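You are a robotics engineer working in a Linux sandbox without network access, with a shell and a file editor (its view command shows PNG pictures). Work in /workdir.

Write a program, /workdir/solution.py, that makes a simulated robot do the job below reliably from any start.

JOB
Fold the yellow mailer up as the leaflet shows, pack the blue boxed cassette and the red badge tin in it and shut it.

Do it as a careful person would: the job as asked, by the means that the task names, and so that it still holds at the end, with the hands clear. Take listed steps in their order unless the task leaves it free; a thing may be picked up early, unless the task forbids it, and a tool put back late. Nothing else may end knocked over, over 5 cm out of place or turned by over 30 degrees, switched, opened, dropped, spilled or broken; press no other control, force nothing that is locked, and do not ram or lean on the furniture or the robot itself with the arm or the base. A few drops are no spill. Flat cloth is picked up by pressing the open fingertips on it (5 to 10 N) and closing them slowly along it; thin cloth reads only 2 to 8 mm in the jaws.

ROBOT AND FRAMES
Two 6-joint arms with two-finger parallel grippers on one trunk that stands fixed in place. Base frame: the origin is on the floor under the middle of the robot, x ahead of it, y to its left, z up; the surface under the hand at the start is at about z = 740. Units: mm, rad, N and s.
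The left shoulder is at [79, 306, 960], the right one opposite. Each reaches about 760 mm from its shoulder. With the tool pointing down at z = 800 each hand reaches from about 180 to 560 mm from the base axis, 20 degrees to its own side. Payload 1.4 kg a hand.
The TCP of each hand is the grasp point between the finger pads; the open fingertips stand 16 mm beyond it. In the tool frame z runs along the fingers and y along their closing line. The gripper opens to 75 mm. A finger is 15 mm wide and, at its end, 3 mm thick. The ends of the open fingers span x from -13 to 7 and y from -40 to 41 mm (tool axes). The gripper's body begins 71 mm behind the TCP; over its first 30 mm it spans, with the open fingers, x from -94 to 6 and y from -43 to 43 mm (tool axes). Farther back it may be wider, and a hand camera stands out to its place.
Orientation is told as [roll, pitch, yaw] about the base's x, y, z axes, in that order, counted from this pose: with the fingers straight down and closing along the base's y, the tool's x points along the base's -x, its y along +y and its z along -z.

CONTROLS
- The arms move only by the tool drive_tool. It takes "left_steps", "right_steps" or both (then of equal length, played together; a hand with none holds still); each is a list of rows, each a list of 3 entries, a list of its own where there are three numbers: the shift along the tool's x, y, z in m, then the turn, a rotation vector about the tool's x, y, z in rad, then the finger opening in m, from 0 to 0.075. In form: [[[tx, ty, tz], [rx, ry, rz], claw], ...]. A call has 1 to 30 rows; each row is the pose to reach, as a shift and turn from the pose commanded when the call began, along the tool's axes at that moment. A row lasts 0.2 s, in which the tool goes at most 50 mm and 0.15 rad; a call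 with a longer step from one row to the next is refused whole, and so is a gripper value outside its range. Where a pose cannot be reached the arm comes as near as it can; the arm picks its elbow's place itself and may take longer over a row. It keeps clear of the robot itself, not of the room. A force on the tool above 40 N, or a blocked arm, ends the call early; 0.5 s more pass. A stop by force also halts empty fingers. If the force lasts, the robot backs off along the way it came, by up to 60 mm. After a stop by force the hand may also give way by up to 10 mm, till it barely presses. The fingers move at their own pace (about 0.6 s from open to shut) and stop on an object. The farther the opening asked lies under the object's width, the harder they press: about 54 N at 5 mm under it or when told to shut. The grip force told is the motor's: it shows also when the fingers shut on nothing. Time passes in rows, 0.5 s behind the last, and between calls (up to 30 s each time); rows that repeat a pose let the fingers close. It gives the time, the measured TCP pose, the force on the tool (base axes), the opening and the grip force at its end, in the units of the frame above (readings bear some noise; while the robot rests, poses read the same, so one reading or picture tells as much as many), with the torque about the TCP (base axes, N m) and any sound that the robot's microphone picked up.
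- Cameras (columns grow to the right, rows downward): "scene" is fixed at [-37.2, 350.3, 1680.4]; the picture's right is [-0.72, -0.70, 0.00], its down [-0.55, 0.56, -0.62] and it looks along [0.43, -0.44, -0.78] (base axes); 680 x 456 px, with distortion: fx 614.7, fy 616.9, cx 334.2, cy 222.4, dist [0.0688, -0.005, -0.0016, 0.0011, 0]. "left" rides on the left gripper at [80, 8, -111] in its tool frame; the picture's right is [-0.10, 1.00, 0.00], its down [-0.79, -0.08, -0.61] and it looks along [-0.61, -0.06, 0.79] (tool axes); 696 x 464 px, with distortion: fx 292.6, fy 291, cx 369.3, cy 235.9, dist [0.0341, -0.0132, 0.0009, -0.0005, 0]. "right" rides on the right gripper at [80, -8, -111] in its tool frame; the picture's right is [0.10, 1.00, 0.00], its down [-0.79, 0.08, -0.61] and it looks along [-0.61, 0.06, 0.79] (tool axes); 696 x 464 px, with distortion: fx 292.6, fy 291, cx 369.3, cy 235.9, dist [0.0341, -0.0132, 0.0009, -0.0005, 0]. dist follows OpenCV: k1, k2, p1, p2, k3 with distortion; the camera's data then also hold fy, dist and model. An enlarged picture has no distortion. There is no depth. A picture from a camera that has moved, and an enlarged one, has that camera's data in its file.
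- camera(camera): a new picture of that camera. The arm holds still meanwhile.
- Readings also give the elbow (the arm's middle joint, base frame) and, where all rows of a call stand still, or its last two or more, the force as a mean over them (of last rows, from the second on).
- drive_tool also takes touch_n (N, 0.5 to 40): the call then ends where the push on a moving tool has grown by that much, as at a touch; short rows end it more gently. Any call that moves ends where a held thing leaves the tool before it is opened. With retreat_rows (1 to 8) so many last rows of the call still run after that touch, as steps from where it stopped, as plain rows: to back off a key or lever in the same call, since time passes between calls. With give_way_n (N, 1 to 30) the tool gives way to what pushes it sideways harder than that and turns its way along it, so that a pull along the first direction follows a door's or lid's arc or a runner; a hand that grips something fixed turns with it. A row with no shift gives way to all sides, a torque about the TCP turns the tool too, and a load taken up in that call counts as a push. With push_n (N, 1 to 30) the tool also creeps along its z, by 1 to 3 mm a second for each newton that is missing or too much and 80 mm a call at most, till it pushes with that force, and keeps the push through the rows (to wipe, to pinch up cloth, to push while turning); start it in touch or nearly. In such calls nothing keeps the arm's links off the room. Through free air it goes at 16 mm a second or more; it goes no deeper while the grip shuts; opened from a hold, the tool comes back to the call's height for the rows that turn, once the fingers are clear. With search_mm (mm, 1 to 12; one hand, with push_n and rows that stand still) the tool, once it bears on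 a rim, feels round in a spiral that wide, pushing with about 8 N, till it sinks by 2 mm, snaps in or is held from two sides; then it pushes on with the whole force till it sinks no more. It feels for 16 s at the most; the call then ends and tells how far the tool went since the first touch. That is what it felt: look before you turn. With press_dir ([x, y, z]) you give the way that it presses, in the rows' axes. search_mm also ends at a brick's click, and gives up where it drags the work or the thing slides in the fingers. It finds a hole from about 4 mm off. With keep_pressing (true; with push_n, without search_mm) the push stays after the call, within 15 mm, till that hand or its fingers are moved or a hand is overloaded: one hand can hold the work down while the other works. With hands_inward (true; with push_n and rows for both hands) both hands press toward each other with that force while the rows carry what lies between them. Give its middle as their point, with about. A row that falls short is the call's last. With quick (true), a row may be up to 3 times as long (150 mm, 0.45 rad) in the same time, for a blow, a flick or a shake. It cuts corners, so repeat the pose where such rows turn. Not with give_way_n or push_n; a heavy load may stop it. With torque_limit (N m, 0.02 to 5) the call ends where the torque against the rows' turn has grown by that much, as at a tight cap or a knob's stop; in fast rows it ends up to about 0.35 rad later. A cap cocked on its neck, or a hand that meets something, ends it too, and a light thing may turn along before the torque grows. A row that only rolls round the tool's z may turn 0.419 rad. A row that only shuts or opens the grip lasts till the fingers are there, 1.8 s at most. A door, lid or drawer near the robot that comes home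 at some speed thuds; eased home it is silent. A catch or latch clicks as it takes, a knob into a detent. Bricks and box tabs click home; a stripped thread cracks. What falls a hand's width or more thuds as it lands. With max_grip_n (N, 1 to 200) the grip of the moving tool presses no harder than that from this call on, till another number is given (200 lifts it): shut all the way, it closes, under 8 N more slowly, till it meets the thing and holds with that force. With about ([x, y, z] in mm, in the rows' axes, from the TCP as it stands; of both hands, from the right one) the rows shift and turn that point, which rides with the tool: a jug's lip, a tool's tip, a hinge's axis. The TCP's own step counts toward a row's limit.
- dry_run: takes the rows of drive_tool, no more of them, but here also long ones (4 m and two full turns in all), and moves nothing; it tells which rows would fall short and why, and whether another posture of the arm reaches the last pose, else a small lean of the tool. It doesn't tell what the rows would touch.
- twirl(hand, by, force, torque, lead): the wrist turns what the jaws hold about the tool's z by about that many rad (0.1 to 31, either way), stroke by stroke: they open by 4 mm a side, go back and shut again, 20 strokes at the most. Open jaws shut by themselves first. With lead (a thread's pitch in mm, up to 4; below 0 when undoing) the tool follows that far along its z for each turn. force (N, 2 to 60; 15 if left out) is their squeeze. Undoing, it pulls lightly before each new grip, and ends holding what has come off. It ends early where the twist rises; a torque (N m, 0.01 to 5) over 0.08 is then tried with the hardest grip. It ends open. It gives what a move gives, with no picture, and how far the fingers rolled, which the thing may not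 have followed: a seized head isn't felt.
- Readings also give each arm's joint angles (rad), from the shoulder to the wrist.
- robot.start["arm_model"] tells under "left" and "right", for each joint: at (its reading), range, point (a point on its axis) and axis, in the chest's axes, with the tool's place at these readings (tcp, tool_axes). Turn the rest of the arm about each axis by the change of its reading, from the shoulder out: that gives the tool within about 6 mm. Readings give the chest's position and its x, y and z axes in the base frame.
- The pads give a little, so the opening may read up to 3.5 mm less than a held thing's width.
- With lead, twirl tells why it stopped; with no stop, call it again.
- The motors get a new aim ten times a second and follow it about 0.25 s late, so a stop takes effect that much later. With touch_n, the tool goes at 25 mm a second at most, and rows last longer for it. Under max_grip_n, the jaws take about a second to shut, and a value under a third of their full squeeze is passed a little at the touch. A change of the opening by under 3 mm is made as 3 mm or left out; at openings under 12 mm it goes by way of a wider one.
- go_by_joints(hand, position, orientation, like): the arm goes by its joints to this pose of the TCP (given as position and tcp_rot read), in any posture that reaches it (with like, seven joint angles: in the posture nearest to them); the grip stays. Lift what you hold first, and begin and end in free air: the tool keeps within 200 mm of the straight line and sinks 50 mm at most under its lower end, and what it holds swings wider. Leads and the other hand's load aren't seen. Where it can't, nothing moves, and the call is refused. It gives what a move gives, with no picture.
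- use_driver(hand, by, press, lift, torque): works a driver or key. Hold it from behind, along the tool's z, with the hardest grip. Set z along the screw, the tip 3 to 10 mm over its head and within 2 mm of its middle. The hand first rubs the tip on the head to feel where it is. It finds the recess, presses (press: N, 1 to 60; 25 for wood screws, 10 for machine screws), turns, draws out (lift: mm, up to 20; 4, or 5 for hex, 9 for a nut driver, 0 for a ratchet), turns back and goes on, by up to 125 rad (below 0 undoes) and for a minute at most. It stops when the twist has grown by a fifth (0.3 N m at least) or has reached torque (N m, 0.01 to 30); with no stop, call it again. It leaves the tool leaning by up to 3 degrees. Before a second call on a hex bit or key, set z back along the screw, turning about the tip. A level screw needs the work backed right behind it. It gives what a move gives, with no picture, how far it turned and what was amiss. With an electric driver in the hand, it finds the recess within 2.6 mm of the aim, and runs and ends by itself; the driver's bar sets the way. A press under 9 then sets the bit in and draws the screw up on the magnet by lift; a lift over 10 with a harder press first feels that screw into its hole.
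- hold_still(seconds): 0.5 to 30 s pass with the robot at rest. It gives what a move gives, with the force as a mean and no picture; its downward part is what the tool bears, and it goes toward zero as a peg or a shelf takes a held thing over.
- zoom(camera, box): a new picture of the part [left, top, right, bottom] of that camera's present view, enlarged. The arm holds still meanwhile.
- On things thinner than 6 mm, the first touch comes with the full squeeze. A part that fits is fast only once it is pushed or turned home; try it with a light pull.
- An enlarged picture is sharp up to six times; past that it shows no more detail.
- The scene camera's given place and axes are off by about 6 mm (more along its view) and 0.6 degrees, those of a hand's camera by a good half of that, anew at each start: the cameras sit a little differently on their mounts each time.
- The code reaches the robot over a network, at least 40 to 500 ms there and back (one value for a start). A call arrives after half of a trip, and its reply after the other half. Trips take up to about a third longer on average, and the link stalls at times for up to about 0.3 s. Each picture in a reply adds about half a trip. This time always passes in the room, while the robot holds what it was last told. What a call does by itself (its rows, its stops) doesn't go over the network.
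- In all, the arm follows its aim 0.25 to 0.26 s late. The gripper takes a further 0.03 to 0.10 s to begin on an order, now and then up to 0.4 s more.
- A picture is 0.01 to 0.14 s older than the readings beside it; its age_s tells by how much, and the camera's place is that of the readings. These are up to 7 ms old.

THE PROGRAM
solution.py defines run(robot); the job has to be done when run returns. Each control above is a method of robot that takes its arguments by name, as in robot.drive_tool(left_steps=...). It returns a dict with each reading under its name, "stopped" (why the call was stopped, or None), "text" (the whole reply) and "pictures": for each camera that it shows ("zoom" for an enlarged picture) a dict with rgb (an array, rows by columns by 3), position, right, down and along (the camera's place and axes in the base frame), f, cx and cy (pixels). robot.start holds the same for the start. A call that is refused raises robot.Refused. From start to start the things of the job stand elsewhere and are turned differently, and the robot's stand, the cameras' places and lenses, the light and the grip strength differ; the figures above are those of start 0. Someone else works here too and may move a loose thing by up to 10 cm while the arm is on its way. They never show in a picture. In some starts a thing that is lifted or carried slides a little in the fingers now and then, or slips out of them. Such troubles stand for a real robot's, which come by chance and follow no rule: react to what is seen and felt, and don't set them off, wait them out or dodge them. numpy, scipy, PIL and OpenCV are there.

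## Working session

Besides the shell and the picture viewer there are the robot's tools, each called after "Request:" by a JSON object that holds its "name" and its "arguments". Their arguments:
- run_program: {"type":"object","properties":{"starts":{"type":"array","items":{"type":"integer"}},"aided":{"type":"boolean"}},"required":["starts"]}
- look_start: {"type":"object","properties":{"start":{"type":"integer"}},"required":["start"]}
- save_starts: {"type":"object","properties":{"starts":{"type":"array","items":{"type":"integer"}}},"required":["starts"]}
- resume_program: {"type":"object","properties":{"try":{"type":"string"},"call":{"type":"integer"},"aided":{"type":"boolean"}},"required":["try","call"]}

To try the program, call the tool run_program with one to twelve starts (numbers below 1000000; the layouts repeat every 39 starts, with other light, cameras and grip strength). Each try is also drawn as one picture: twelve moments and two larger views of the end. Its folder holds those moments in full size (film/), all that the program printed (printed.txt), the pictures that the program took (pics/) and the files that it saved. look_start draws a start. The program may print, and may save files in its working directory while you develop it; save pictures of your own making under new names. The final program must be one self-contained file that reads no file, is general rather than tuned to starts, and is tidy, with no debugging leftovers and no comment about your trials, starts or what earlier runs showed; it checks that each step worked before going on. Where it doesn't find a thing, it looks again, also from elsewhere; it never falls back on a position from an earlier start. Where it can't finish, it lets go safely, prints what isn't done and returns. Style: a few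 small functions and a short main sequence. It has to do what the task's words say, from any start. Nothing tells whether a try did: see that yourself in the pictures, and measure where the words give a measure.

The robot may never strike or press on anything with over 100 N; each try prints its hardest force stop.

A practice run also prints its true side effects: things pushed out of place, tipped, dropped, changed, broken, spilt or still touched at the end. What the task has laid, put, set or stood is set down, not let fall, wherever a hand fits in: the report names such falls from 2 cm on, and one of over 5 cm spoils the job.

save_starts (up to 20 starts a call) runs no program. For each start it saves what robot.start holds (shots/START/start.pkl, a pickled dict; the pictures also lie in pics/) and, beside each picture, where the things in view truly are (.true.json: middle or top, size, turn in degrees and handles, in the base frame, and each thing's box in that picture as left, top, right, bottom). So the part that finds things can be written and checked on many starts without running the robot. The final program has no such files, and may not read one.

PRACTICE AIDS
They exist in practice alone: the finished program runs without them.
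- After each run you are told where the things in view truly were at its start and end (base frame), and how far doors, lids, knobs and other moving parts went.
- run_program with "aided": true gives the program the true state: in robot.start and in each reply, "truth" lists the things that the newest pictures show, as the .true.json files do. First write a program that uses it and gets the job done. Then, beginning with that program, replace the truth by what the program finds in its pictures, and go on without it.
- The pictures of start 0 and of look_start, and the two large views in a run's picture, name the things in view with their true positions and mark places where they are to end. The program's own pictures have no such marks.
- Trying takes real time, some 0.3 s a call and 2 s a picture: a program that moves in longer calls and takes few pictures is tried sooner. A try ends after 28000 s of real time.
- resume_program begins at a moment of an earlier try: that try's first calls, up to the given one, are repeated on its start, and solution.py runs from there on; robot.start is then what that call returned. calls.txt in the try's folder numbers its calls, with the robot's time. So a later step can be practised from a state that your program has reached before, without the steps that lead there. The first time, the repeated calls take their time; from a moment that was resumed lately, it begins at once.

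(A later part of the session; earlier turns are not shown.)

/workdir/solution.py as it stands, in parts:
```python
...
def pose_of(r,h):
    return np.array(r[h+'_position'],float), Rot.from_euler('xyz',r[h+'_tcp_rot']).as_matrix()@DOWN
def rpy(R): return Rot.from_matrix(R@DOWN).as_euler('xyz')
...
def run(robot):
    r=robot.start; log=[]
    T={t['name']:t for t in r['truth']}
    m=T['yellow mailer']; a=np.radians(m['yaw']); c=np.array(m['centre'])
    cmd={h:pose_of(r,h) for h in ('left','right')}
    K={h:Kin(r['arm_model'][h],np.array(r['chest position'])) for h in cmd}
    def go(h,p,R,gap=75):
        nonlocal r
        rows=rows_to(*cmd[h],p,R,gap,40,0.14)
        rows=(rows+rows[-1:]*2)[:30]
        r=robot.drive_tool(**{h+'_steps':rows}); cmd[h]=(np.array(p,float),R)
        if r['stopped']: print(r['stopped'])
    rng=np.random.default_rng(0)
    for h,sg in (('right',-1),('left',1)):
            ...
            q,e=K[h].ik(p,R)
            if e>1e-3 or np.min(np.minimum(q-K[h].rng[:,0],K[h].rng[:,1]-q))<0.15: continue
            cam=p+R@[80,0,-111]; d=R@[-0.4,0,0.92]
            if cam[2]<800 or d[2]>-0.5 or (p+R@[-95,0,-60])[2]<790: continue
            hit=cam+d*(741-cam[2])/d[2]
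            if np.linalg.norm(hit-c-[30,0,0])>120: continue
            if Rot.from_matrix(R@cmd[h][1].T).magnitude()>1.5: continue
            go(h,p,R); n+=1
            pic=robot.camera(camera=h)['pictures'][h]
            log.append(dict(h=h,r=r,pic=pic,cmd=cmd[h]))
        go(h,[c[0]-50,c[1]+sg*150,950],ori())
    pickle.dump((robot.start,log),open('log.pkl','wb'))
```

```bash
cd /workdir
cat > dev/a_geom.py <<'EOF'
import cv2
import numpy as np
from scipy.ndimage import map_coordinates
from scipy.spatial.transform import Rotation

X, Y, Z = np.eye(3)
TABLE = 740.0
HALF_CARD = 1.4


class Failed(Exception):
    """A step could not be done."""


# ---------------------------------------------------------------- frames (4 x 4; mm, degrees)

def unit(v):
    return np.asarray(v, float) / np.linalg.norm(v)


def frame(rot=None, pos=(0, 0, 0)):
    t = np.eye(4)
    t[:3, :3] = np.eye(3) if rot is None else rot
    t[:3, 3] = pos
    return t


def shift(x=0, y=0, z=0):
    return frame(pos=(x, y, z))


def turn(axis, angle, about=(0, 0, 0)):
    rot = cv2.Rodrigues(np.asarray(axis, float) * np.radians(angle))[0]
    return frame(rot, about - rot @ about)


def twist(v):
    """The small move given by a shift (mm) and a rotation vector (degrees)."""
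    return frame(cv2.Rodrigues(np.radians(v[3:]))[0], v[:3])


def inv(t):
    return frame(t[:3, :3].T, -t[:3, :3].T @ t[:3, 3])


def carry(t, points):
    return np.asarray(points, float) @ t[:3, :3].T + t[:3, 3]


def rotvec(t):
    return Rotation.from_matrix(t[:3, :3]).as_rotvec(degrees=True)


def apart(a, b):
    """Distance and angle between two frames."""
    return np.linalg.norm(a[:3, 3] - b[:3, 3]), np.linalg.norm(rotvec(inv(a) @ b))


def between(a, b, part):
    d = inv(a) @ b
    return a @ twist(np.r_[d[:3, 3], rotvec(d)] * part)


# ---------------------------------------------------------------- the mailer's die cut

def mirrored(half):
    return half + [(-x, y) for x, y in half[::-1] if x]


def die_cut():
    """Panel name -> parent, point on its crease, the crease's axis, outline in the flat blank.

    The blank's x runs along the box to its right, y toward the lid. Outlines run anticlockwise.
    """
    notch = [(11, -115.5), (10, -111), (7.7, -107.6), (4.4, -105.3), (0, -104.4)][::-1]
    panels = {
        'base': (None, (0, 0), X, mirrored([(83.2, -54), (83.2, 54)])),
        'front': ('base', (0, -54), -X, mirrored(notch + [(80, -115.5), (80, -54)])),
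        'back': ('base', (0, 54), X, mirrored([(80, 54), (80, 114.8)])),
        'lid': ('back', (0, 114.8), X, mirrored([(72, 114.8), (72, 219.5)])),
        'tuck': ('lid', (0, 219.5), X, mirrored([(68, 219.5), (68, 250), (66.5, 260.2), (62, 268),
                                                 (56.4, 272), (50, 274.5), (42, 275.2)]))}
    ear = [(80, 58), (126.3, 58), (130, 62), (130, 97.8), (105, 112), (80, 113.3)]
    wing = [(72, 117.5), (81, 119), (88.6, 122), (98, 128.2), (109.2, 139.6), (121.5, 156.8),
            (124.6, 162.3), (124.5, 195), (72, 213.4)]
    sides = {'front ear': ('front', 80, [(x, -y) for x, y in ear[::-1]]),
             'back ear': ('back', 80, ear),
             'wing': ('lid', 72, wing),
             'outer': ('base', 83.2, [(83.2, -55.6), (144.4, -55.6), (144.4, 55.6), (83.2, 55.6)]),
             'top': ('outer', 144.4, [(144.4, -52), (151, -52), (151, 52), (144.4, 52)]),
             'inner': ('top', 151, [(151, -51.8), (210.5, -48.6), (210.5, 48.6), (151, 51.8)])}
    for s in (1, -1):
        for name, (parent, x, outline) in sides.items():
            panels[name, s] = ((parent, s) if parent in sides else parent, (s * x, 0), -s * Y,
                               [(s * u, v) for u, v in outline[::s]])
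    return {name: (parent, np.array([*point, 0.0]), axis, np.array(outline, float))
            for name, (parent, point, axis, outline) in panels.items()}


PANELS = die_cut()
NAMES = list(PANELS)
SLOTS = [np.array([(x - 2.7, y - 11.6), (x - 2.7, y + 11.6), (x + 2.7, y + 11.6), (x + 2.7, y - 11.6)])
         for x in (-77, 77) for y in (-28.5, 28.5)]


def panel_map():
    """Which panel lies where in the flat blank: 2 cells a millimetre, -1 for none."""
    cells = np.full((1200, 1200), -1, np.int16)
    for k, (*_, outline) in enumerate(PANELS.values()):
        cv2.fillPoly(cells, [np.round(outline * 2 + 600).astype(np.int32)], k)
    return cells


PANEL_MAP = panel_map()


def panel_at(points):
    cell = np.clip(np.nan_to_num(points[..., :2]) * 2 + 600.5, 0, 1199).astype(int)
    return PANEL_MAP[cell[..., 1], cell[..., 0]]


def edge_samples():
    """Points along the panels' edges, their outward normals, their panels, and the panels beyond."""
    found = []
    outlines = [(k, p[3]) for k, p in enumerate(PANELS.values())] + [(0, slot) for slot in SLOTS]
    for k, outline in outlines:
        for a, b in zip(outline, np.roll(outline, -1, 0)):
            count = int(np.linalg.norm(b - a) / 5 + 0.3)
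            normal = unit([b[1] - a[1], a[0] - b[0], 0])
            found += [(np.r_[a + (b - a) * (i + 0.5) / count, 0], normal, k) for i in range(count)]
    points, normals, owner = map(np.array, zip(*found))
    beyond = panel_at(points + normals)
    return points, normals, owner, np.where(beyond == owner, -1, beyond)


EDGE_POINTS, EDGE_NORMALS, EDGE_OWNER, EDGE_BEYOND = edge_samples()


def folded(base, angles):
    """Each panel's frame, which takes points of the flat blank to where they are now."""
    frames = {'base': base}
    for name, angle in zip(NAMES[1:], angles):
        parent, point, axis, _ = PANELS[name]
        frames[name] = frames[parent] @ turn(axis, angle, point)
    return frames


# ---------------------------------------------------------------- arms

TOOL_DOWN = np.diag([-1.0, 1.0, -1.0])
JOINTS = [0, 1, 3, 4, 5, 6]
TIP = 15.5


def read_pose(reply, hand):
    rot = Rotation.from_euler('xyz', reply[hand + '_tcp_rot']).as_matrix() @ TOOL_DOWN
    return frame(rot, reply[hand + '_position'])


def hand_hulls(gap):
    """Convex pieces of a hand in its tool frame: two fingers, the body, the wrist, the camera."""
    def block(xs, ys, zs):
        return np.array([(x, y, z) for x in xs for y in ys for z in zs], float)
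    finger = np.array([(7, 0, 16), (7, 3, 16), (-4, 0, 16), (-4, 3, 16), (7, 0, -71), (7, 27, -71),
                       (7, 25, -58), (-78, 0, -58), (-78, 25, -58), (-95, 0, -71), (-95, 27, -71)], float)
    return [(finger + (0, gap / 2, 0)) * (1, s, 1) for s in (1, -1)] + [
        block((-95, 7), (-45, 45), (-101, -71)), block((-76, -12), (-32, 32), (-260, -101)),
        block((62, 102), (-24, 24), (-135, -95)), block((-12, 70), (-12, 12), (-135, -112))]


class Chain:
    """One arm's kinematics; angles in degrees."""

    def __init__(self, model, chest):
        self.zero = np.degrees(model['at'])[JOINTS]
        self.limits = np.degrees(model['range'])[JOINTS].T
        self.points = np.array(model['point'])[JOINTS] + chest
        self.axes = np.array([unit(model['axis'][j]) for j in JOINTS])
        rot = Rotation.from_matrix(np.transpose(model['tool_axes'])).as_matrix()
        self.tool = frame(rot, np.add(model['tcp'], chest))

    def links(self, q):
        frames = [np.eye(4)]
        for axis, angle, point in zip(self.axes, q - self.zero, self.points):
            frames.append(frames[-1] @ turn(axis, angle, point))
        return frames[1:]

    def pose(self, q):
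        return self.links(q)[-1] @ self.tool

    def solve(self, goal, q):
        """Joint angles that reach a pose, sought from q on, and by how much they miss it."""
        for _ in range(40):
            links = self.links(q)
            now = links[-1] @ self.tool
            error = np.r_[(goal[:3, 3] - now[:3, 3]) / 4, rotvec(goal @ inv(now))]
            if abs(error).max() < 0.005:
                break
            axes = np.array([t[:3, :3] @ a for t, a in zip(links, self.axes)])
            arms = now[:3, 3] - np.array([carry(t, p) for t, p in zip(links, self.points)])
            jac = np.hstack([np.radians(np.cross(axes, arms)) / 4, axes]).T
            step = np.linalg.solve(jac.T @ jac + 1e-3 * np.eye(6), jac.T @ error)
            q = np.clip(q + step * min(1, 25 / abs(step).max()), *self.limits)
        return q, abs(error).max()
EOF
cat > dev/b_vision.py <<'EOF'


# ---------------------------------------------------------------- pictures

class View:
    """A picture, its lens, and where the robot says that it was taken."""

    def __init__(self, camera, picture, joints, gaps):
        self.camera, self.joints, self.gaps = camera, joints, gaps
        self.told = frame(np.transpose([picture[k] for k in ('right', 'down', 'along')]), picture['position'])
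        self.focal = np.array([picture['f'], picture.get('fy') or picture['f']])
        self.centre = np.array([picture['cx'], picture['cy']])
        self.dist = np.array(picture['dist'] if 'dist' in picture else np.zeros(5), float)
        self.rgb = cv2.GaussianBlur(picture['rgb'].astype(np.float32), (0, 0), 0.7)
        self.size = np.array(self.rgb.shape[1::-1])
        _, green, blue = np.moveaxis(self.rgb, 2, 0)
        self.glow = green - blue
        self.yellow = self.glow / (green + blue + 15)

    def project(self, pose, points):
        """Pixels of points; those behind or far beside the camera land outside the picture."""
        p = carry(inv(pose), points)
        x, y = np.moveaxis(np.clip(p[..., :2] / np.maximum(p[..., 2:], 1e-3), -2, 2), -1, 0)
        k1, k2, p1, p2, k3 = self.dist
        r2 = np.minimum(x * x + y * y, 3)
        gain = 1 + r2 * (k1 + r2 * (k2 + r2 * k3))
        return self.centre + self.focal * np.stack([x * gain + 2 * p1 * x * y + p2 * (r2 + 2 * x * x),
                                                    y * gain + 2 * p2 * x * y + p1 * (r2 + 2 * y * y)], -1)

    def shows(self, pixels, margin=3):
        return ((pixels > margin) & (pixels < self.size - 1 - margin)).all(-1)


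def sample(image, pixels):
    return map_coordinates(image, [pixels[..., 1], pixels[..., 0]], order=1, mode='nearest')


def hidden_by_card(frames, eye, points, owner):
    hidden = np.zeros(len(points), bool)
    for k, t in enumerate(frames.values()):
        start, ends = carry(inv(t), eye), carry(inv(t), points)
        with np.errstate(divide='ignore', invalid='ignore'):
            part = start[2] / (start[2] - ends[:, 2])
            hit = start + part[:, None] * (ends - start)
            ahead = (part > 0) & ((1 - part) * np.linalg.norm(ends - start, axis=1) > 2)
        hidden |= ahead & (panel_at(hit) == k) & (owner != k)
    return hidden


def visible_edges(frames, eye):
    """Samples on the edges that bound the card as seen from eye: flat points, normals, panels."""
    side = np.array([np.sign(carry(inv(t), eye)[2]) for t in frames.values()])
    crease = EDGE_BEYOND >= 0
    keep = ~crease | (side[EDGE_OWNER] != side[EDGE_BEYOND])
    points = EDGE_POINTS + HALF_CARD * (side[EDGE_OWNER, None] * Z + 0.7 * crease[:, None] * EDGE_NORMALS)
    stack = np.array(list(frames.values()))[EDGE_OWNER]
    world = place(stack, points)
    facing = abs(np.sum(stack[:, :3, 2] * (world - eye), 1)) / np.linalg.norm(world - eye, axis=1)
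    keep &= (facing > 0.12) & ~hidden_by_card(frames, eye, place(stack, points - 2 * EDGE_NORMALS), EDGE_OWNER)
    keep &= ~hidden_by_card(frames, eye, world, EDGE_OWNER)
    return points[keep], EDGE_NORMALS[keep], EDGE_OWNER[keep]


def place(stack, points):
    return np.einsum('nij,nj->ni', stack[:, :3, :3], points) + stack[:, :3, 3]


def edge_strength(view, pixels, normals, steps):
    """How much the card seems to end at each of so many steps along the normals (0 to about 1)."""
    line = pixels[:, None] + normals[:, None] * np.arange(steps[0] - 2, steps[-1] + 2.1, 0.5)[:, None]
    yellow, glow = sample(view.yellow, line), sample(view.glow, line)
    drop = (glow[:, 3:-5] - glow[:, 5:-3]) / (glow[:, :-8].clip(0) + 10) + yellow[:, 3:-5] - yellow[:, 5:-3]
    return drop * np.clip((yellow[:, :-8] - 0.3) / 0.15, 0, 1)


def find_edges(view, pixels, normals, reach):
    """Offsets along the normals to the card's edges within reach, and which of them were found."""
    steps = np.arange(-np.ceil(reach.max()), np.ceil(reach.max()) + 0.1, 0.5)
    strength = edge_strength(view, pixels, normals, steps)
    best = np.argmax(np.minimum(strength, 0.35 + 0.2 * strength) * np.clip(1 - 0.5 * (steps / reach[:, None]) ** 2, 0, 1), 1)
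    best = np.clip(best, 1, len(steps) - 2)
    a, b, c = (strength[np.arange(len(best)), best + i] for i in (-1, 0, 1))
    offsets = steps[best] + 0.5 * np.clip(0.5 * (a - c) / np.minimum(a - 2 * b + c, -1e-6), -1, 1)
    return offsets, (b > 0.1) & (abs(offsets) < reach)


# ---------------------------------------------------------------- what is known of the scene

class World:
    """Mean and covariance of the mailer's pose and folds, the joints' errors and the cameras' errors."""

    BOX, FOLDS, SCENE = slice(0, 3), slice(3, 19), slice(43, 49)
    OFFSETS = {'left': slice(19, 25), 'right': slice(31, 37)}
    MOUNTS = {'left': slice(25, 31), 'right': slice(37, 43), 'scene': SCENE}
    JITTER = np.array([0.6, 0.6, 0.6, 0.15, 0.15, 0.15])

    def __init__(self, start):
        self.chains = {h: Chain(start['arm_model'][h], np.array(start['chest position'])) for h in self.OFFSETS}
        self.lens = {h: inv(read_pose(start, h)) @ View(h, start['pictures'][h], None, None).told for h in self.chains}
        arm = [0.8, 0.6, 0.6, 1.8, 1.8, 1.8, 3, 3, 3.5, 0.35, 0.35, 0.35]
        self.x = np.zeros(49)
        self.cov = np.diag(np.r_[15, 15, 4, [0.2] * 16, arm, arm, 5, 5, 8, 0.6, 0.6, 0.6] ** 2)

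    def box(self, x=None):
        x = self.x if x is None else x
        return shift(x[0], x[1], TABLE + HALF_CARD) @ turn(Z, x[2])

    def panels(self, x=None):
        return folded(self.box(x), (self.x if x is None else x)[self.FOLDS])

    def angle(self, name):
        return self.x[2 + NAMES.index(name)]

    def doubt(self, index, spread, value=None):
        """Something may have changed by about spread, or is now near value."""
        self.cov[index, index] += np.square(spread)
        if value is not None:
            self.x[index] = value

    def expect(self, name, angle, spread):
        self.doubt(2 + NAMES.index(name), spread, angle)

    def tool(self, hand, joints, x=None):
        """Where a tool truly is at these readings."""
        return self.chains[hand].pose(joints + (self.x if x is None else x)[self.OFFSETS[hand]])

    def camera(self, view, x=None):
        x = self.x if x is None else x
        mount = twist(x[self.MOUNTS[view.camera]])
        if view.camera == 'scene':
            return view.told @ mount
        return self.tool(view.camera, view.joints[view.camera], x) @ self.lens[view.camera] @ mount

    def hand_mask(self, view):
        """Where in the picture the hands and forearms are."""
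        mask = np.zeros(view.size[::-1], np.uint8)
        pose = self.camera(view)
        for hand, chain in self.chains.items():
            tool = self.tool(hand, view.joints[hand])
            pieces = [carry(tool, p) for p in hand_hulls(view.gaps[hand])[:4 if hand == view.camera else 6]]
            if hand != view.camera:
                joints = [carry(t, p) for t, p in zip(chain.links(view.joints[hand]), chain.points)]
                ball = 45 * np.r_[np.eye(3), -np.eye(3)]
                pieces += [np.r_[a + ball, b + ball] for a, b in zip(joints[1:4], joints[2:5])]
            for piece in pieces:
                piece = np.concatenate([piece + part * (piece[:, None] - piece) for part in (0.25, 0.5)]).reshape(-1, 3)
                piece = piece[carry(inv(pose), piece)[:, 2] > 15]
                if len(piece):
                    cv2.fillConvexPoly(mask, cv2.convexHull(view.project(pose, piece).astype(np.int32)), 1)
        return cv2.dilate(mask, np.ones((9, 9), np.uint8))

    def edges(self, view, mask, x, pose):
        """Visible edge samples: flat points, their panels, their pixels and their normals there."""
        frames = self.panels(x)
        points, normals, owner = visible_edges(frames, pose[:3, 3])
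        stack = np.array(list(frames.values()))[owner]
        pixels, out, along = (view.project(pose, place(stack, points + d))
                              for d in (0, normals / 2, np.cross(Z, normals) / 2))
        across = (along - pixels) @ [[0, 1], [-1, 0]]
        across *= (np.sign(np.sum(across * (out - pixels), 1)) / (np.linalg.norm(across, axis=1) + 1e-9))[:, None]
        keep = view.shows(pixels) & (sample(mask, pixels) == 0)
        return points[keep], owner[keep], pixels[keep], across[keep]

    def slopes(self, view, x, pose, points, owner):
        """How the pixels of these samples move with the state and with the picture's own jitter."""
        frames = self.panels(x)
        world = place(np.array(list(frames.values()))[owner], points)
        pixels = view.project(pose, world)
        jac = np.zeros((len(points), 2, len(x) + 6))
        for i in range(19):
            nudged = np.array(list(self.panels(x + 0.1 * (np.arange(len(x)) == i)).values()))
            jac[..., i] = (view.project(pose, place(nudged[owner], points)) - pixels) / 0.1
        for i in range(6):
            jac[..., len(x) + i] = (view.project(pose @ twist(0.1 * np.eye(6)[i]), world) - pixels) / 0.1
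        before = inv(self.camera(view, x))
        for i in np.r_[self.MOUNTS[view.camera], self.OFFSETS.get(view.camera, slice(0))]:
            move = before @ self.camera(view, x + 0.1 * (np.arange(len(x)) == i))
            jac[..., i] = jac[..., len(x):] @ np.r_[move[:3, 3], rotvec(move)] / 0.1
        return jac

    def fit(self, views):
        """Corrects the state by the card's edges in these pictures. Gives the share of edges found, by panel."""
        n = len(self.x)
        prior = np.r_[self.x, np.zeros(6 * len(views))]
        cov = np.diag(np.r_[np.zeros(n), np.tile(self.JITTER, len(views)) ** 2])
        cov[:n, :n] = self.cov
        state, stiffness, masks = prior.copy(), np.linalg.inv(cov), [self.hand_mask(v) for v in views]
        for narrowing in (1, 1, 0.7, 0.5, 0.3, 0.2, 0.1, 0.05, 0, 0):
            rows, offsets, reaches, noises, owners, hits = [], [], [], [], [], []
            for k, view in enumerate(views):
                own = slice(n + 6 * k, n + 6 * k + 6)
                pose = self.camera(view, state[:n]) @ twist(state[own])
                points, owner, pixels, across = self.edges(view, masks[k], state[:n], pose)
                if not len(points):
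                    continue
                slope = np.einsum('ni,nij->nj', across, self.slopes(view, state[:n], pose, points, owner))
                jac = np.zeros((len(points), len(state)))
                jac[:, :n], jac[:, own] = slope[:, :n], slope[:, n:]
                scale = np.linalg.norm(slope[:, n:n + 2], axis=1)
                reach = np.clip(2.5 * narrowing * np.sqrt(np.sum(jac @ cov * jac, 1)), 2 + scale, 50)
                offset, hit = find_edges(view, pixels, across, reach)
                for part, values in zip((rows, offsets, reaches, noises, owners, hits),
                                        (jac, offset, reach, 1 + scale, owner, hit)):
                    part.append(values)
            if not rows:
                return {}
            jac, offset, reach, noise, owner, hit = map(np.concatenate, (rows, offsets, reaches, noises, owners, hits))
            step = np.zeros(len(state))
            for tolerance in (1, 0.5, 0.3, 0.3, 0.3):
                weight = hit / (1 + ((offset - jac @ step) / (tolerance * reach)) ** 2) ** 2
                weight /= noise ** 2 + (0.5 * reach * (narrowing > 0)) ** 2
                information = stiffness + jac.T * weight @ jac
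                step = np.linalg.solve(information, jac.T * weight @ offset - stiffness @ (state - prior))
            state += step
        self.x, self.cov = state[:n], np.linalg.inv(information)[:n, :n]
        good = hit & (abs(offset - jac @ step) < 0.7 * noise)
        return {NAMES[k]: (good[owner == k].sum(), (owner == k).sum()) for k in np.unique(owner)}

    def fit_fingertips(self, view):
        """Corrects a hand camera's mount by where it sees the open fingertips. Tells whether it saw both."""
        tips = np.array([(6.5, s * (view.gaps[view.camera] / 2 + 1.5), 15.3) for s in (-1, 1)])
        mount = self.MOUNTS[view.camera]

        def pixels(x):
            return view.project(self.lens[view.camera] @ twist(x[mount]), tips).ravel()
        seen = [fingertip(view, guess) for guess in pixels(self.x).reshape(2, 2)]
        if any(p is None for p in seen):
            return False
        jac = np.transpose([(pixels(self.x + 0.1 * e) - pixels(self.x)) / 0.1 for e in np.eye(len(self.x))])
        error, spread = np.ravel(seen) - pixels(self.x), jac @ self.cov @ jac.T + 0.5 * np.eye(4)
        if error @ np.linalg.solve(spread, error) > 25:
            return False
        gain = self.cov @ jac.T @ np.linalg.inv(spread)
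        self.x, self.cov = self.x + gain @ error, self.cov - gain @ jac @ self.cov
        return True


def fingertip(view, guess):
    """The apex of the dark finger that points up the picture near guess, or None."""
    u, v = np.round(guess).astype(int) - 30
    patch = cv2.resize(view.rgb[v:v + 70, u:u + 60, 0], None, fx=4, fy=4, interpolation=cv2.INTER_CUBIC)
    ground, finger = np.median(patch[:60]), np.percentile(patch[-30:], 8)
    _, labels = cv2.connectedComponents((patch < (ground + finger) / 2).astype(np.uint8))
    blob = labels == np.bincount(labels[-1][labels[-1] > 0], minlength=2).argmax()
    rows, columns = np.nonzero(blob)
    if finger > 0.6 * ground or not len(rows) or not 0 < rows.min() < 230 or not 40 < blob[rows.min() + 40].sum() < 88:
        return None
    return u + columns[rows < rows.min() + 10].mean() / 4 - 0.375, v + rows.min() / 4 - 0.5
EOF
cat > dev/dbg.py <<'EOF'


def overlay(world, view, scale=1):
    im = np.clip(view.rgb, 0, 255)
    im = (255 * (im / 255) ** 0.8).astype(np.uint8)
    if scale != 1: im = cv2.resize(im, None, fx=scale, fy=scale, interpolation=cv2.INTER_CUBIC)
    mask = world.hand_mask(view)
    _, _, pixels, across = world.edges(view, mask, world.x, world.camera(view))
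    if len(pixels):
        off, hit = find_edges(view, pixels, across, np.full(len(pixels), 3.0))
        for p, o, h in zip(pixels, off, hit):
            cv2.circle(im, tuple(np.round((p + .5) * scale - .5).astype(int)), 1, (0, 0, 255) if h and abs(o) < 1.8 else (255, 0, 0), -1)
    cs, _ = cv2.findContours(mask, cv2.RETR_LIST, cv2.CHAIN_APPROX_SIMPLE)
    cv2.drawContours(im, [(c * scale).astype(np.int32) for c in cs], -1, (0, 160, 0), 1)
    return im[..., ::-1]
EOF
cat > /tmp/g.py <<'EOF'
import pickle,time
for f in ['a_geom','b_vision','dbg']: exec(open(f'dev/{f}.py').read())
np.set_printoptions(suppress=True,precision=2,linewidth=200)
st,log=pickle.load(open(f'runs/006_start6/log.pkl','rb'))
W=World(st); W.x[:3]=[470,-50,-70]
ims=[]
for o in log[:5]+log[22:27]+log[5:9]:
    h=o['h']; r=o['r']
    jq={a:W.chains[a].solve(read_pose(r,a),np.degrees(r[a+'_joint angles'])[JOINTS])[0] for a in W.chains}
    v=View(h,o['pic'],jq,{a:r[a+'_finger_gap'] for a in W.chains})
    t=time.time()
    ok=W.fit_fingertips(v); s=W.fit([v])
    print(h,ok,round(time.time()-t,2),np.sum(list(s.values()),0),W.x[:3],W.x[W.OFFSETS[h]],W.x[W.MOUNTS[h]],np.sqrt(np.diag(W.cov))[:3])
    ims.append(overlay(W,v))
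cv2.imwrite('/tmp/m.png',np.vstack([np.hstack([ims[0],ims[3]]),np.hstack([ims[5],ims[8]])]))
EOF
time python3 /tmp/g.py
```

```text
right True 0.23 [157 208] [462.18 -37.44 -73.8 ] [-0.2  -0.04 -0.02  0.2  -0.79 -0.73] [-2.7   3.73 -3.6  -0.1  -0.03 -0.08] [4.22 5.53 1.76]
right True 0.2 [299 366] [459.9  -38.59 -73.08] [-0.24 -0.06 -0.04  0.65 -1.08 -1.38] [-2.66  3.28 -3.72 -0.3  -0.04 -0.14] [3.76 5.14 0.9 ]
right True 0.19 [215 262] [460.   -38.62 -73.09] [-0.24  0.04 -0.11  0.76 -1.19 -1.48] [-2.58  3.07 -3.77 -0.39 -0.07 -0.16] [3.55 5.1  0.78]
right True 0.19 [194 224] [459.81 -38.8  -73.15] [-0.21 -0.    0.01  0.75 -1.07 -1.4 ] [-2.91  3.15 -3.73 -0.36  0.04 -0.13] [3.51 5.09 0.77]
right True 0.18 [262 287] [459.68 -38.51 -73.07] [-0.21 -0.   -0.03  0.75 -1.13 -1.47] [-2.79  3.36 -3.8  -0.28 -0.   -0.14] [3.48 5.07 0.76]
left True 0.23 [338 364] [463.96 -44.4  -73.99] [ 0.71 -0.35 -0.02 -0.79  0.94  0.1 ] [ 1.37 -1.11  0.72 -0.09  0.1   0.21] [1.59 2.21 0.36]
left True 0.18 [199 212] [464.12 -44.66 -73.94] [ 0.87 -0.27  0.09 -1.13  1.33  0.24] [ 1.69 -0.79  0.69  0.03 -0.03  0.18] [0.97 1.46 0.2 ]
left True 0.18 [280 298] [463.84 -44.06 -73.88] [ 0.83 -0.19  0.11 -1.19  1.34  0.38] [ 2.04 -0.63 -0.11  0.04 -0.06  0.28] [0.94 1.41 0.19]
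left False 0.18 [249 279] [463.98 -44.13 -73.94] [ 0.85 -0.24  0.14 -1.29  1.33  0.27] [ 1.95 -0.42  0.01  0.13 -0.03  0.28] [0.91 1.36 0.18]
left True 0.19 [298 318] [464.21 -44.49 -73.97] [ 0.84 -0.26  0.14 -1.31  1.36  0.28] [ 1.98 -0.42  0.22  0.15 -0.06  0.26] [0.89 1.31 0.17]
right True 0.18 [195 231] [464.18 -44.74 -73.96] [-1.11  0.06 -0.13  0.79 -1.17 -1.53] [-2.7   3.29 -3.84 -0.31 -0.04 -0.15] [0.87 1.28 0.17]
right True 0.18 [222 249] [464.37 -44.66 -73.92] [-1.12  0.06 -0.13  0.74 -1.18 -1.61] [-2.65  3.46 -3.83 -0.24 -0.05 -0.15] [0.83 1.25 0.16]
right True 0.18 [269 312] [463.87 -45.31 -73.98] [-1.22 -0.11  0.17  0.57 -1.3  -1.7 ] [-2.39  3.62 -3.93 -0.19 -0.15 -0.15] [0.78 1.2  0.16]
right False 0.18 [215 258] [463.89 -45.39 -73.96] [-1.23 -0.07  0.11  0.63 -1.32 -1.76] [-2.38  3.63 -3.9  -0.19 -0.15 -0.16] [0.75 1.19 0.15]
real	0m3.757s
user	0m4.121s
sys	0m0.220s
```

View /tmp/m.png

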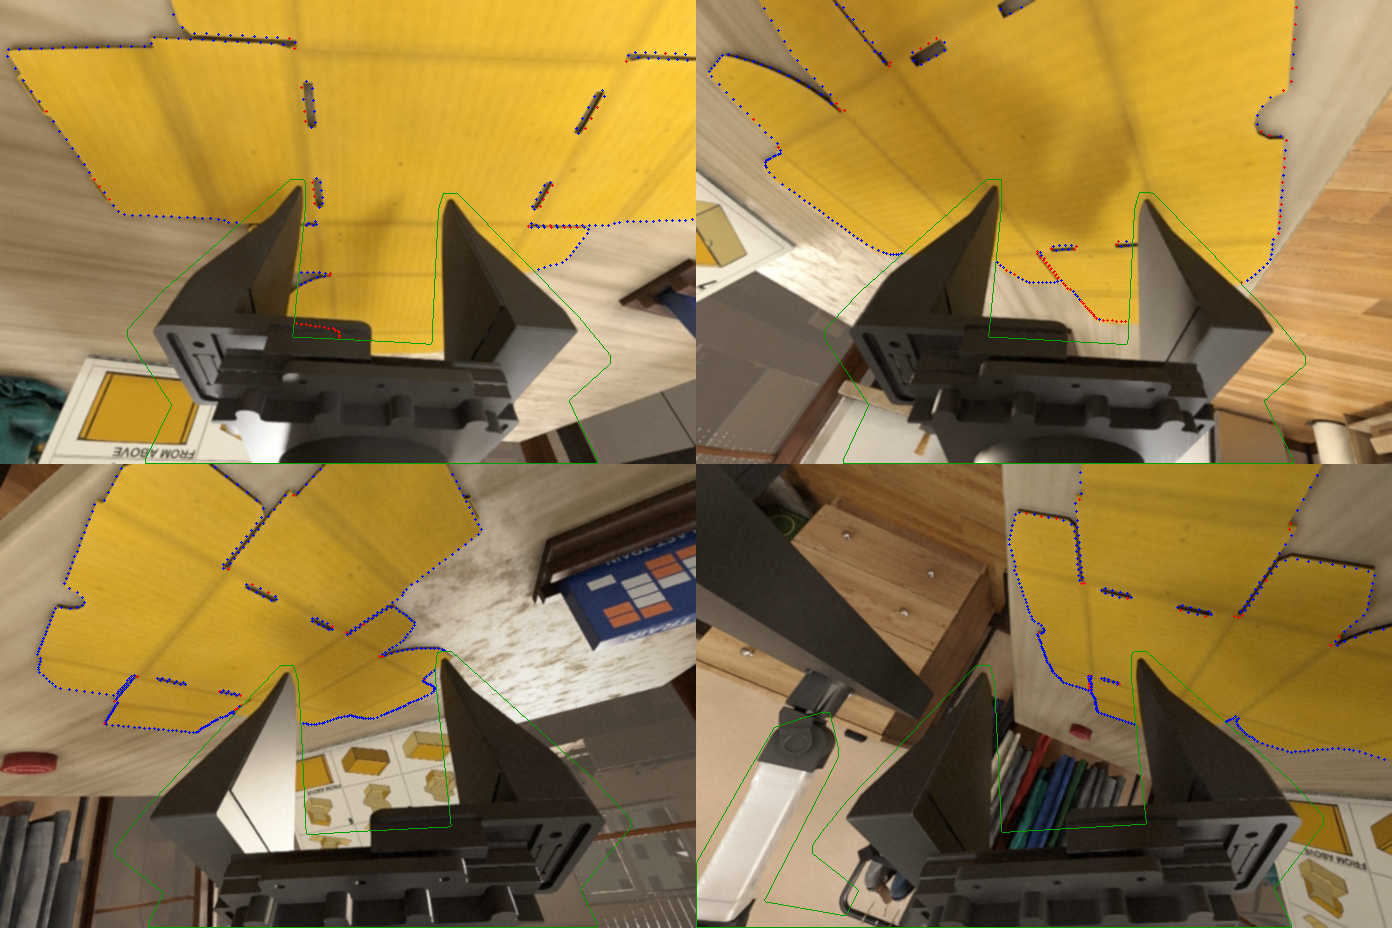

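```bash
cd /workdir; python3 - <<'EOF'
s=open('dev/a_geom.py').read()
s=s.replace("""(7, 0, -71), (7, 27, -71),
                       (7, 25, -58), (-78, 0, -58), (-78, 25, -58), (-95, 0, -71), (-95, 27, -71)]""","""(7, 0, -71), (7, 25, -71),
                       (7, 25, -58), (-78, 0, -58), (-78, 25, -58), (-95, 0, -71), (-95, 25, -71)]""")
s=s.replace("block((-95, 7), (-45, 45), (-101, -71))","block((-95, 7), (-45, 45), (-101, -61))")
open('dev/a_geom.py','w').write(s)
EOF
cat > dev/c_rig.py <<'EOF'


# ---------------------------------------------------------------- moving and looking

HANDS = ('left', 'right')
SIDE = {'left': 1, 'right': -1}


def tips_at(point, along, across, tip=(1.5, 0, TIP)):
    """The tool pose with its fingers along one direction, its y about across, and a tool point at point."""
    z = unit(along)
    x = unit(np.cross(across, z))
    return frame(np.transpose([x, np.cross(z, x), z]), point) @ shift(*-np.array(tip, float))


class Rig:
    """The robot, driven in true poses."""

    def __init__(self, robot):
        self.robot, self.world = robot, World(robot.start)
        self.note(robot.start)
        self.command = dict(self.joints)
        self.opening = {h: 75.0 for h in HANDS}

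    def note(self, reply):
        self.reply = reply
        self.gaps = {h: reply[h + '_finger_gap'] for h in HANDS}
        self.joints = {h: chain.solve(read_pose(reply, h), np.degrees(reply[h + '_joint angles'])[JOINTS])[0]
                       for h, chain in self.world.chains.items()}

    def pose(self, hand):
        return self.world.tool(hand, self.joints[hand])

    def aim(self, hand):
        return self.world.tool(hand, self.command[hand])

    def readings_for(self, hand, pose, near):
        """The joint readings at which the tool truly has this pose."""
        offsets = self.world.x[self.world.OFFSETS[hand]]
        q, miss = self.world.chains[hand].solve(pose, near + offsets)
        if miss > 1:
            raise Failed(f'the {hand} hand cannot reach {np.round(pose[:3, 3])}')
        return q - offsets

    def play(self, tracks, **options):
        """Plays rows of (joint readings, opening) for one hand or both. Tells why it stopped, if it did."""
        for first in range(0, len(next(iter(tracks.values()))), 30):
            steps = {}
            for hand, track in tracks.items():
                chain, part = self.world.chains[hand], track[first:first + 30]
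                moves = [inv(chain.pose(self.command[hand])) @ chain.pose(q) for q, _ in part]
                steps[hand + '_steps'] = [[(t[:3, 3] / 1000).tolist(), np.radians(rotvec(t)).tolist(), gap / 1000]
                                          for t, (_, gap) in zip(moves, part)]
                self.command[hand], self.opening[hand] = part[-1]
            self.note(self.robot.drive_tool(**steps, **options))
            if self.reply['stopped']:
                self.command.update({h: self.joints[h] for h in tracks})
                return self.reply['stopped']
        return None

    def move(self, speed=25, rest=0, left=None, right=None, **options):
        """Straight moves through waypoints, each a pose or (pose, opening); speed is in mm a row."""
        routes = {h: r if isinstance(r, list) else [r] for h, r in zip(HANDS, (left, right)) if r is not None}
        now = {h: (self.aim(h), self.opening[h]) for h in routes}
        tracks = {h: [] for h in routes}
        for k in range(max(map(len, routes.values()))):
            goals = {h: r[min(k, len(r) - 1)] for h, r in routes.items()}
            goals = {h: g if isinstance(g, tuple) else (g, now[h][1]) for h, g in goals.items()}
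            spans = np.array([apart(now[h][0], goals[h][0]) for h in routes])
            count = int(np.ceil(max(spans[:, 0].max() / speed, spans[:, 1].max() / min(7, 0.6 * speed), 0.01)))
            for h, track in tracks.items():
                (a, gap_a), (b, gap_b) = now[h], goals[h]
                for part in np.arange(1, count + 1) / count:
                    q = self.readings_for(h, between(a, b, part), track[-1][0] if track else self.command[h])
                    track.append((q, gap_a + (gap_b - gap_a) * part))
            now = goals
        return self.play({h: t + t[-1:] * rest for h, t in tracks.items()}, **options)

    def swing(self, left=None, right=None):
        """Goes through free air, joint by joint, to a pose or (pose, opening)."""
        goals = {h: g if isinstance(g, tuple) else (g, self.opening[h])
                 for h, g in zip(HANDS, (left, right)) if g is not None}
        ends = {h: self.readings_for(h, g[0], self.world.chains[h].zero) for h, g in goals.items()}
        count = 2
        for h, end in ends.items():
            poses = [self.world.chains[h].pose(q) for q in np.linspace(self.command[h], end, 11)]
            count = max(count, int(np.ceil(10 * (np.array([apart(*p) for p in zip(poses, poses[1:])]) / (42, 7.5)).max())))
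        self.play({h: [(q, goals[h][1]) for q in np.linspace(self.command[h], end, count + 1)[1:]]
                   for h, end in ends.items()})
        for h in ends:
            distance, angle = apart(self.pose(h), self.aim(h))
            if distance > 12 or angle > 5:
                self.command[h] = self.joints[h]

    def settle(self, hand, pose, within=1.2):
        """Creeps on till the tool, in free air, is at the pose in spite of the joints' friction."""
        for _ in range(3):
            error = pose[:3, 3] - self.pose(hand)[:3, 3]
            if np.linalg.norm(error) < within:
                break
            self.move(rest=1, **{hand: shift(*0.8 * error) @ self.aim(hand)})

    def view(self, camera):
        """A new picture; the scene camera's is enlarged about the mailer."""
        if camera == 'scene':
            whole = View(camera, self.robot.start['pictures'][camera], self.joints, self.gaps)
            corners = [carry(t, np.c_[PANELS[n][3], 0 * PANELS[n][3][:, 0]]) for n, t in self.world.panels().items()]
            pixels = whole.project(self.world.camera(whole), np.concatenate(corners))
            box = np.r_[np.maximum(pixels.min(0) - 25, 0), np.minimum(pixels.max(0) + 25, whole.size)]
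            picture = self.robot.zoom(camera=camera, box=box.astype(int).tolist())['pictures']['zoom']
        else:
            picture = self.robot.camera(camera=camera)['pictures'][camera]
        return View(camera, picture, self.joints, self.gaps)

    def look(self, *cameras):
        return self.world.fit([self.view(c) for c in cameras])
EOF
cat >> dev/dbg.py <<'EOF'


import pickle, copy
np.set_printoptions(suppress=True, precision=1, linewidth=220)
TRUTH = {}


def short(n):
    return n if isinstance(n, str) else n[0] + ('R' if n[1] > 0 else 'L')


class Spy:
    """Wraps the robot in development: numbers calls, keeps the truth."""
    def __init__(self, robot):
        self._r = robot; self.start = robot.start; self.n = 0; self.Refused = robot.Refused; self.keep(robot.start)
    def keep(self, r):
        if r.get('pictures') or self.n == 0:
            self.fresh = {t['name'].replace('yellow mailer ', ''): t for t in r.get('truth', [])}
            TRUTH.update(self.fresh)
    def __getattr__(self, name):
        def call(**kw):
            self.n += 1
            r = getattr(self._r, name)(**kw)
            self.keep(r)
            odd = [l for l in r['text'].split('\n') if not l.startswith(('t:', 'left_', 'right_', 'chest', 'left joints', 'right joints', 'taken')) and 'f, cx and cy' not in l]
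            if odd or r['stopped']: print(f'   [{self.n}] {name}:', r['stopped'], '|', ' / '.join(odd)[:300])
            return r
        return call


def state(rig, tag=''):
    W = rig.world; s = f'[{rig.robot.n}] {tag}'
    for h in HANDS:
        B = inv(W.box())
        s += f' | {h[0]} tip {carry(B @ rig.pose(h), (1.5, 0, TIP))} aim {carry(B @ rig.aim(h), (1.5, 0, TIP))} dr {apart(rig.pose(h), rig.aim(h))[1]:.1f} F {B[:3,:3] @ rig.reply[h + "_ft_force"]} g {rig.gaps[h]}'
    print(s)


def truth(rig, tag=''):
    f = rig.robot.fresh
    print(f'[{rig.robot.n}] {tag} TRUTH', {k: t['now'] for k, t in f.items() if 'now' in t and abs(t['now']) > 0.5}, [(t['centre'], t['yaw'], t['tilt']) for k, t in f.items() if k == 'yellow mailer'])


def snap(rig, tag, cams=('scene',)):
    vs = [rig.view(c) for c in cams]
    truth(rig, tag)
    return vs


def save_state(rig, name):
    pickle.dump((rig.world, rig.command, rig.opening, rig.robot.start['pictures']['scene'], rig.robot.n), open(name, 'wb'))
EOF
cat > build.sh <<'EOF'
#!/bin/bash
# usage: build.sh main.py  -> solution.py
cd /workdir; cat dev/a_geom.py dev/b_vision.py dev/c_rig.py dev/dbg.py "$@" > solution.py; python3 -c "import ast;ast.parse(open('solution.py').read())"
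EOF
chmod +x build.sh
cat > dev/x_common.py <<'EOF'


def calibrate_aided(rig):
    W = rig.world
    m = TRUTH['yellow mailer']; W.x[:3] = *m['centre'][:2], m['yaw']
    c = np.r_[W.x[:2], TABLE]
    for lean, yaw, out, up in ((0, 10, 110, 130), (25, 70, 120, 90), (-10, -10, 80, 60)):
        goals = {h: shift(*c + (-20, s * out, up)) @ turn(X, -s * lean) @ turn(Z, -s * yaw) @ frame(TOOL_DOWN) for h, s in SIDE.items()}
        rig.swing(**goals)
        vs = [rig.view(h) for h in HANDS]
        print([W.fit_fingertips(v) for v in vs], np.sum(list(W.fit(vs).values()), 0), W.x[:3])
    print(W.x[19:31], W.x[31:43])


def press(rig, hand, pose, depth=8):
    rig.move(**{hand: shift(z=12) @ pose})
    rig.settle(hand, shift(z=12) @ pose)
    rig.move(speed=6, rest=1, **{hand: shift(z=-12 - depth) @ rig.aim(hand)})
EOF
cat > dev/x1.py <<'EOF'


def run(robot):
    rig = Rig(Spy(robot)); W = rig.world
    calibrate_aided(rig)
    B = W.box()
    hold = B @ tips_at((20, 0, 1.4), (-0.25, 0, -1), Y)
    if carry(inv(B) @ hold, (80, 0, -111))[0] < 0: hold = B @ tips_at((20, 0, 1.4), (-0.25, 0, -1), -Y)
    rig.swing(right=shift(z=50) @ hold, left=B @ tips_at((-230, 0, 60), -Z, -X))
    press(rig, 'right', hold, 12); state(rig, 'hold')
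    lean = np.radians(20)
    def at(x, z): return B @ tips_at((x, 0, z), (np.sin(lean), 0, -np.cos(lean)), -X, (1.5, 37.5, TIP))
    press(rig, 'left', at(-222, -0.4), 3); state(rig, 'down')
    for x in (-212, -206, -200):
        rig.move(speed=5, left=at(x, -3.4)); state(rig, f'in {x}')
    snap(rig, 'in', ('left', 'scene'))
    for a in (5, 10, 20, 30, 45):
        rig.move(speed=5, left=at(-83 - 117 * np.cos(np.radians(a)), 117 * np.sin(np.radians(a)))); state(rig, f'up {a}')
        snap(rig, f'up {a}', ('left',))
    snap(rig, 'x')
    rig.move(left=at(-260, 90)); snap(rig, 'off', ('left', 'scene'))
EOF
./build.sh dev/x_common.py dev/x1.py
```

```text
(no output)
```

Request:
{"name": "run_program", "arguments": {"starts": [14], "aided": true}}

```text
start 14: the program ran to its end; ended at 37 s after 37 calls; force stops 0; side effects: tape mailer is still touched; picture: runs/008_start14/film.png
truly, at the start (base frame, mm): yellow mailer middle [394.0, -43.0, 741.0], turned -81.0 degrees; blue boxed cassette middle [457.0, 252.0, 783.0], turned -89.0 degrees; yellow mailer inside top [398.0, -42.0, 743.0], turned -81.0 degrees; red badge tin middle [470.0, -392.0, 749.0], turned -168.0 degrees; yellow mailer left inner wall middle [367.0, 136.0, 741.0], turned to 0.0 degrees (shut 90.0, open 0.0); yellow mailer left wall top middle [372.0, 103.0, 741.0], turned to 0.0 degrees (shut 90.0, open 0.0); yellow mailer left front ear middle [296.0, 47.0, 741.0], turned to -0.0 degrees (shut 90.0, open 0.0); yellow mailer left outer wall middle [377.0, 70.0, 741.0], turned to -0.0 degrees (shut 90.0, open 0.0); yellow mailer left back ear middle [460.0, 72.0, 741.0], turned to 0.0 degrees (shut 90.0, open 0.0); yellow mailer front wall middle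 [311.0, -56.0, 741.0], turned to 0.0 degrees (shut 90.0, open 0.0); yellow mailer right front ear middle [327.0, -158.0, 741.0], turned to -0.0 degrees (shut 90.0, open 0.0); cassette stand middle [457.0, 252.0, 750.0], turned -89.0 degrees; yellow mailer right outer wall middle [411.0, -156.0, 741.0], turned to -0.0 degrees (shut 90.0, open 0.0); yellow mailer back wall middle [478.0, -30.0, 741.0], turned to -0.0 degrees (shut 90.0, open 0.0); yellow mailer right wall top middle [416.0, -189.0, 741.0], turned to 0.0 degrees (shut 90.0, open 0.0); yellow mailer right inner wall middle [421.0, -222.0, 741.0], turned to 0.0 degrees (shut 90.0, open 0.0)
truly, at the end (base frame, mm): yellow mailer middle [394.0, -43.0, 741.0], turned -81.0 degrees; blue boxed cassette middle [456.0, 251.0, 783.0], turned -89.0 degrees; yellow mailer inside top [398.0, -42.0, 743.0], turned -81.0 degrees; red badge tin middle [470.0, -392.0, 749.0], turned -168.0 degrees; yellow mailer front wall middle [311.0, -56.0, 742.0], turned to 0.0 degrees (shut 90.0, open 0.0); yellow mailer right outer wall middle [411.0, -156.0, 742.0], turned to 0.0 degrees (shut 90.0, open 0.0); yellow mailer back wall middle [478.0, -30.0, 741.0], turned to 0.0 degrees (shut 90.0, open 0.0); yellow mailer right front ear middle [327.0, -158.0, 742.0], turned to 0.0 degrees (shut 90.0, open 0.0); yellow mailer right back ear middle [492.0, -133.0, 742.0], turned to 0.0 degrees (shut 90.0, open 0.0); yellow mailer left inner wall middle [367.0, 136.0, 743.0], turned to 1.0 degrees (shut 90.0, open 0.0); yellow mailer right wall top middle [416.0, -189.0, 742.0], turned to -0.0 degrees (shut 90.0, open 0.0); yellow mailer left wall top middle [372.0, 103.0, 742.0], turned to 0.9 degrees (shut 90.0, open 0.0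); yellow mailer left outer wall middle [377.0, 70.0, 742.0], turned to 0.2 degrees (shut 90.0, open 0.0); yellow mailer left front ear middle [296.0, 47.0, 742.0], turned to 0.0 degrees (shut 90.0, open 0.0); yellow mailer left back ear middle [461.0, 72.0, 742.0], turned to 0.0 degrees (shut 90.0, open 0.0); cassette stand middle [457.0, 252.0, 750.0], turned -89.0 degrees
truly, parts that move: yellow mailer left inner wall turns from 90 (shut) to 0 (open) degrees: 0 at the start, 0 to 1 on the way, 1 at the end; yellow mailer left wall top turns from 90 (shut) to 0 (open) degrees: 0 at the start, 0 to 0.9 on the way, 0.9 at the end; yellow mailer left front ear turns from 90 (shut) to 0 (open) degrees: -0 at the start, -0 to -0 on the way, 0 at the end; yellow mailer left outer wall turns from 90 (shut) to 0 (open) degrees: -0 at the start, -0 to 1.2 on the way, 0.2 at the end; yellow mailer left back ear turns from 90 (shut) to 0 (open) degrees: 0 at the start, 0 to 0 on the way, 0 at the end; yellow mailer front wall turns from 90 (shut) to 0 (open) degrees: 0 at the start, 0 to 0 on the way, 0 at the end; yellow mailer right front ear turns from 90 (shut) to 0 (open) degrees: -0 at the start, -0 to -0 on the way, 0 at the end; yellow mailer right outer wall turns from 90 (shut) to 0 (open) degrees: -0 at the start, -0 to -0 on the way, 0 at the end
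[-176.8   -0.     9.4] dr 2.1 F [-7.2 -4.3 14.4] g 75.0 | r tip [20.2 -0.6  0.4] aim [ 19.9   1.8 -14.4] dr 0.8 F [ 0.9 -3.7 27.7] g 75.0
   [20] drive_tool: None | stops so far: 1
[20] in -206 | l tip [-182.7   -1.3   10.4] aim [-170.8   -0.     9.4] dr 3.2 F [-9.8 -1.8 15.9] g 75.0 | r tip [20.3 -0.5  0.4] aim [ 19.9   1.8 -14.4] dr 0.8 F [ 1.2 -3.2 29.4] g 75.0
   [21] drive_tool: None | stops so far: 1
[21] in -200 | l tip [-181.8   -1.5    9.4] aim [-164.8   -0.     9.4] dr 4.5 F [-10.9  -2.1  16.9] g 75.0 | r tip [20.3 -0.5  0.4] aim [ 19.9   1.8 -14.4] dr 0.8 F [ 2.6 -2.6 28.9] g 75.0
[23] in TRUTH {} [([394.0, -43.0, 741.0], -81.0, 0)]
   [24] drive_tool: None | stops so far: 1
[24] up 5 | l tip [-171.6    0.3   17.3] aim [-164.3   -0.    23. ] dr 2.5 F [-2.4  3.  -3.1] g 75.0 | r tip [20.6 -0.4  0.3] aim [ 19.9   1.8 -14.4] dr 0.7 F [ 1.2 -5.2 29.5] g 75.0
[25] up 5 TRUTH {'left outer wall': 1.2} [([394.0, -43.0, 741.0], -81.0, 0)]
   [26] drive_tool: None | stops so far: 1
[26] up 10 | l tip [-165.4    0.6   28.8] aim [-163.    -0.    33.1] dr 1.8 F [ 0.3  1.2 -4.6] g 75.0 | r tip [20.6 -0.3  0.4] aim [ 19.9   1.8 -14.4] dr 0.7 F [ 2.2 -4.3 28.8] g 75.0
[27] up 10 TRUTH {'left inner wall': 1.0, 'left wall top': 0.9} [([394.0, -43.0, 741.0], -81.0, 0)]
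   [28] drive_tool: None | stops so far: 1
[28] up 20 | l tip [-156.1    3.7   49.4] aim [-157.7   -0.    52.8] dr 2.1 F [-0.1  0.8 -4.1] g 75.0 | r tip [20.6 -0.3  0.4] aim [ 19.9   1.8 -14.4] dr 0.7 F [ 1.5 -4.4 29.5] g 75.0
[29] up 20 TRUTH {'left inner wall': 1.0, 'left wall top': 0.9} [([394.0, -43.0, 741.0], -81.0, 0)]
   [30] drive_tool: None | stops so far: 1
[30] up 30 | l tip [-147.4    4.1   69.4] aim [-149.1   -0.    71.3] dr 2.2 F [-0.3  0.2 -4.4] g 75.0 | r tip [20.6 -0.3  0.4] aim [ 19.9   1.8 -14.4] dr 0.7 F [ 0.7 -4.4 28.4] g 75.0
[31] up 30 TRUTH {'left wall top': 0.9, 'left inner wall': 1.0} [([394.0, -43.0, 741.0], -81.0, 0)]
   [32] drive_tool: None | stops so far: 1
[32] up 45 | l tip [-128.     1.5   93.5] aim [-130.5   -0.    95.6] dr 2.3 F [-1.2  0.9 -4.3] g 75.0 | r tip [20.6 -0.3  0.4] aim [ 19.9   1.8 -14.4] dr 0.7 F [ 2.4 -4.7 28.8] g 75.0
[33] up 45 TRUTH {'left wall top': 0.9, 'left inner wall': 1.0} [([394.0, -43.0, 741.0], -81.0, 0)]
[34] x TRUTH {'left wall top': 0.9, 'left inner wall': 1.0} [([394.0, -43.0, 741.0], -81.0, 0)]
   [35] drive_tool: None | stops so far: 1
[37] off TRUTH {'left inner wall': 1.0, 'left wall top': 0.9} [([394.0, -43.0, 741.0], -81.0, 0)]
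```

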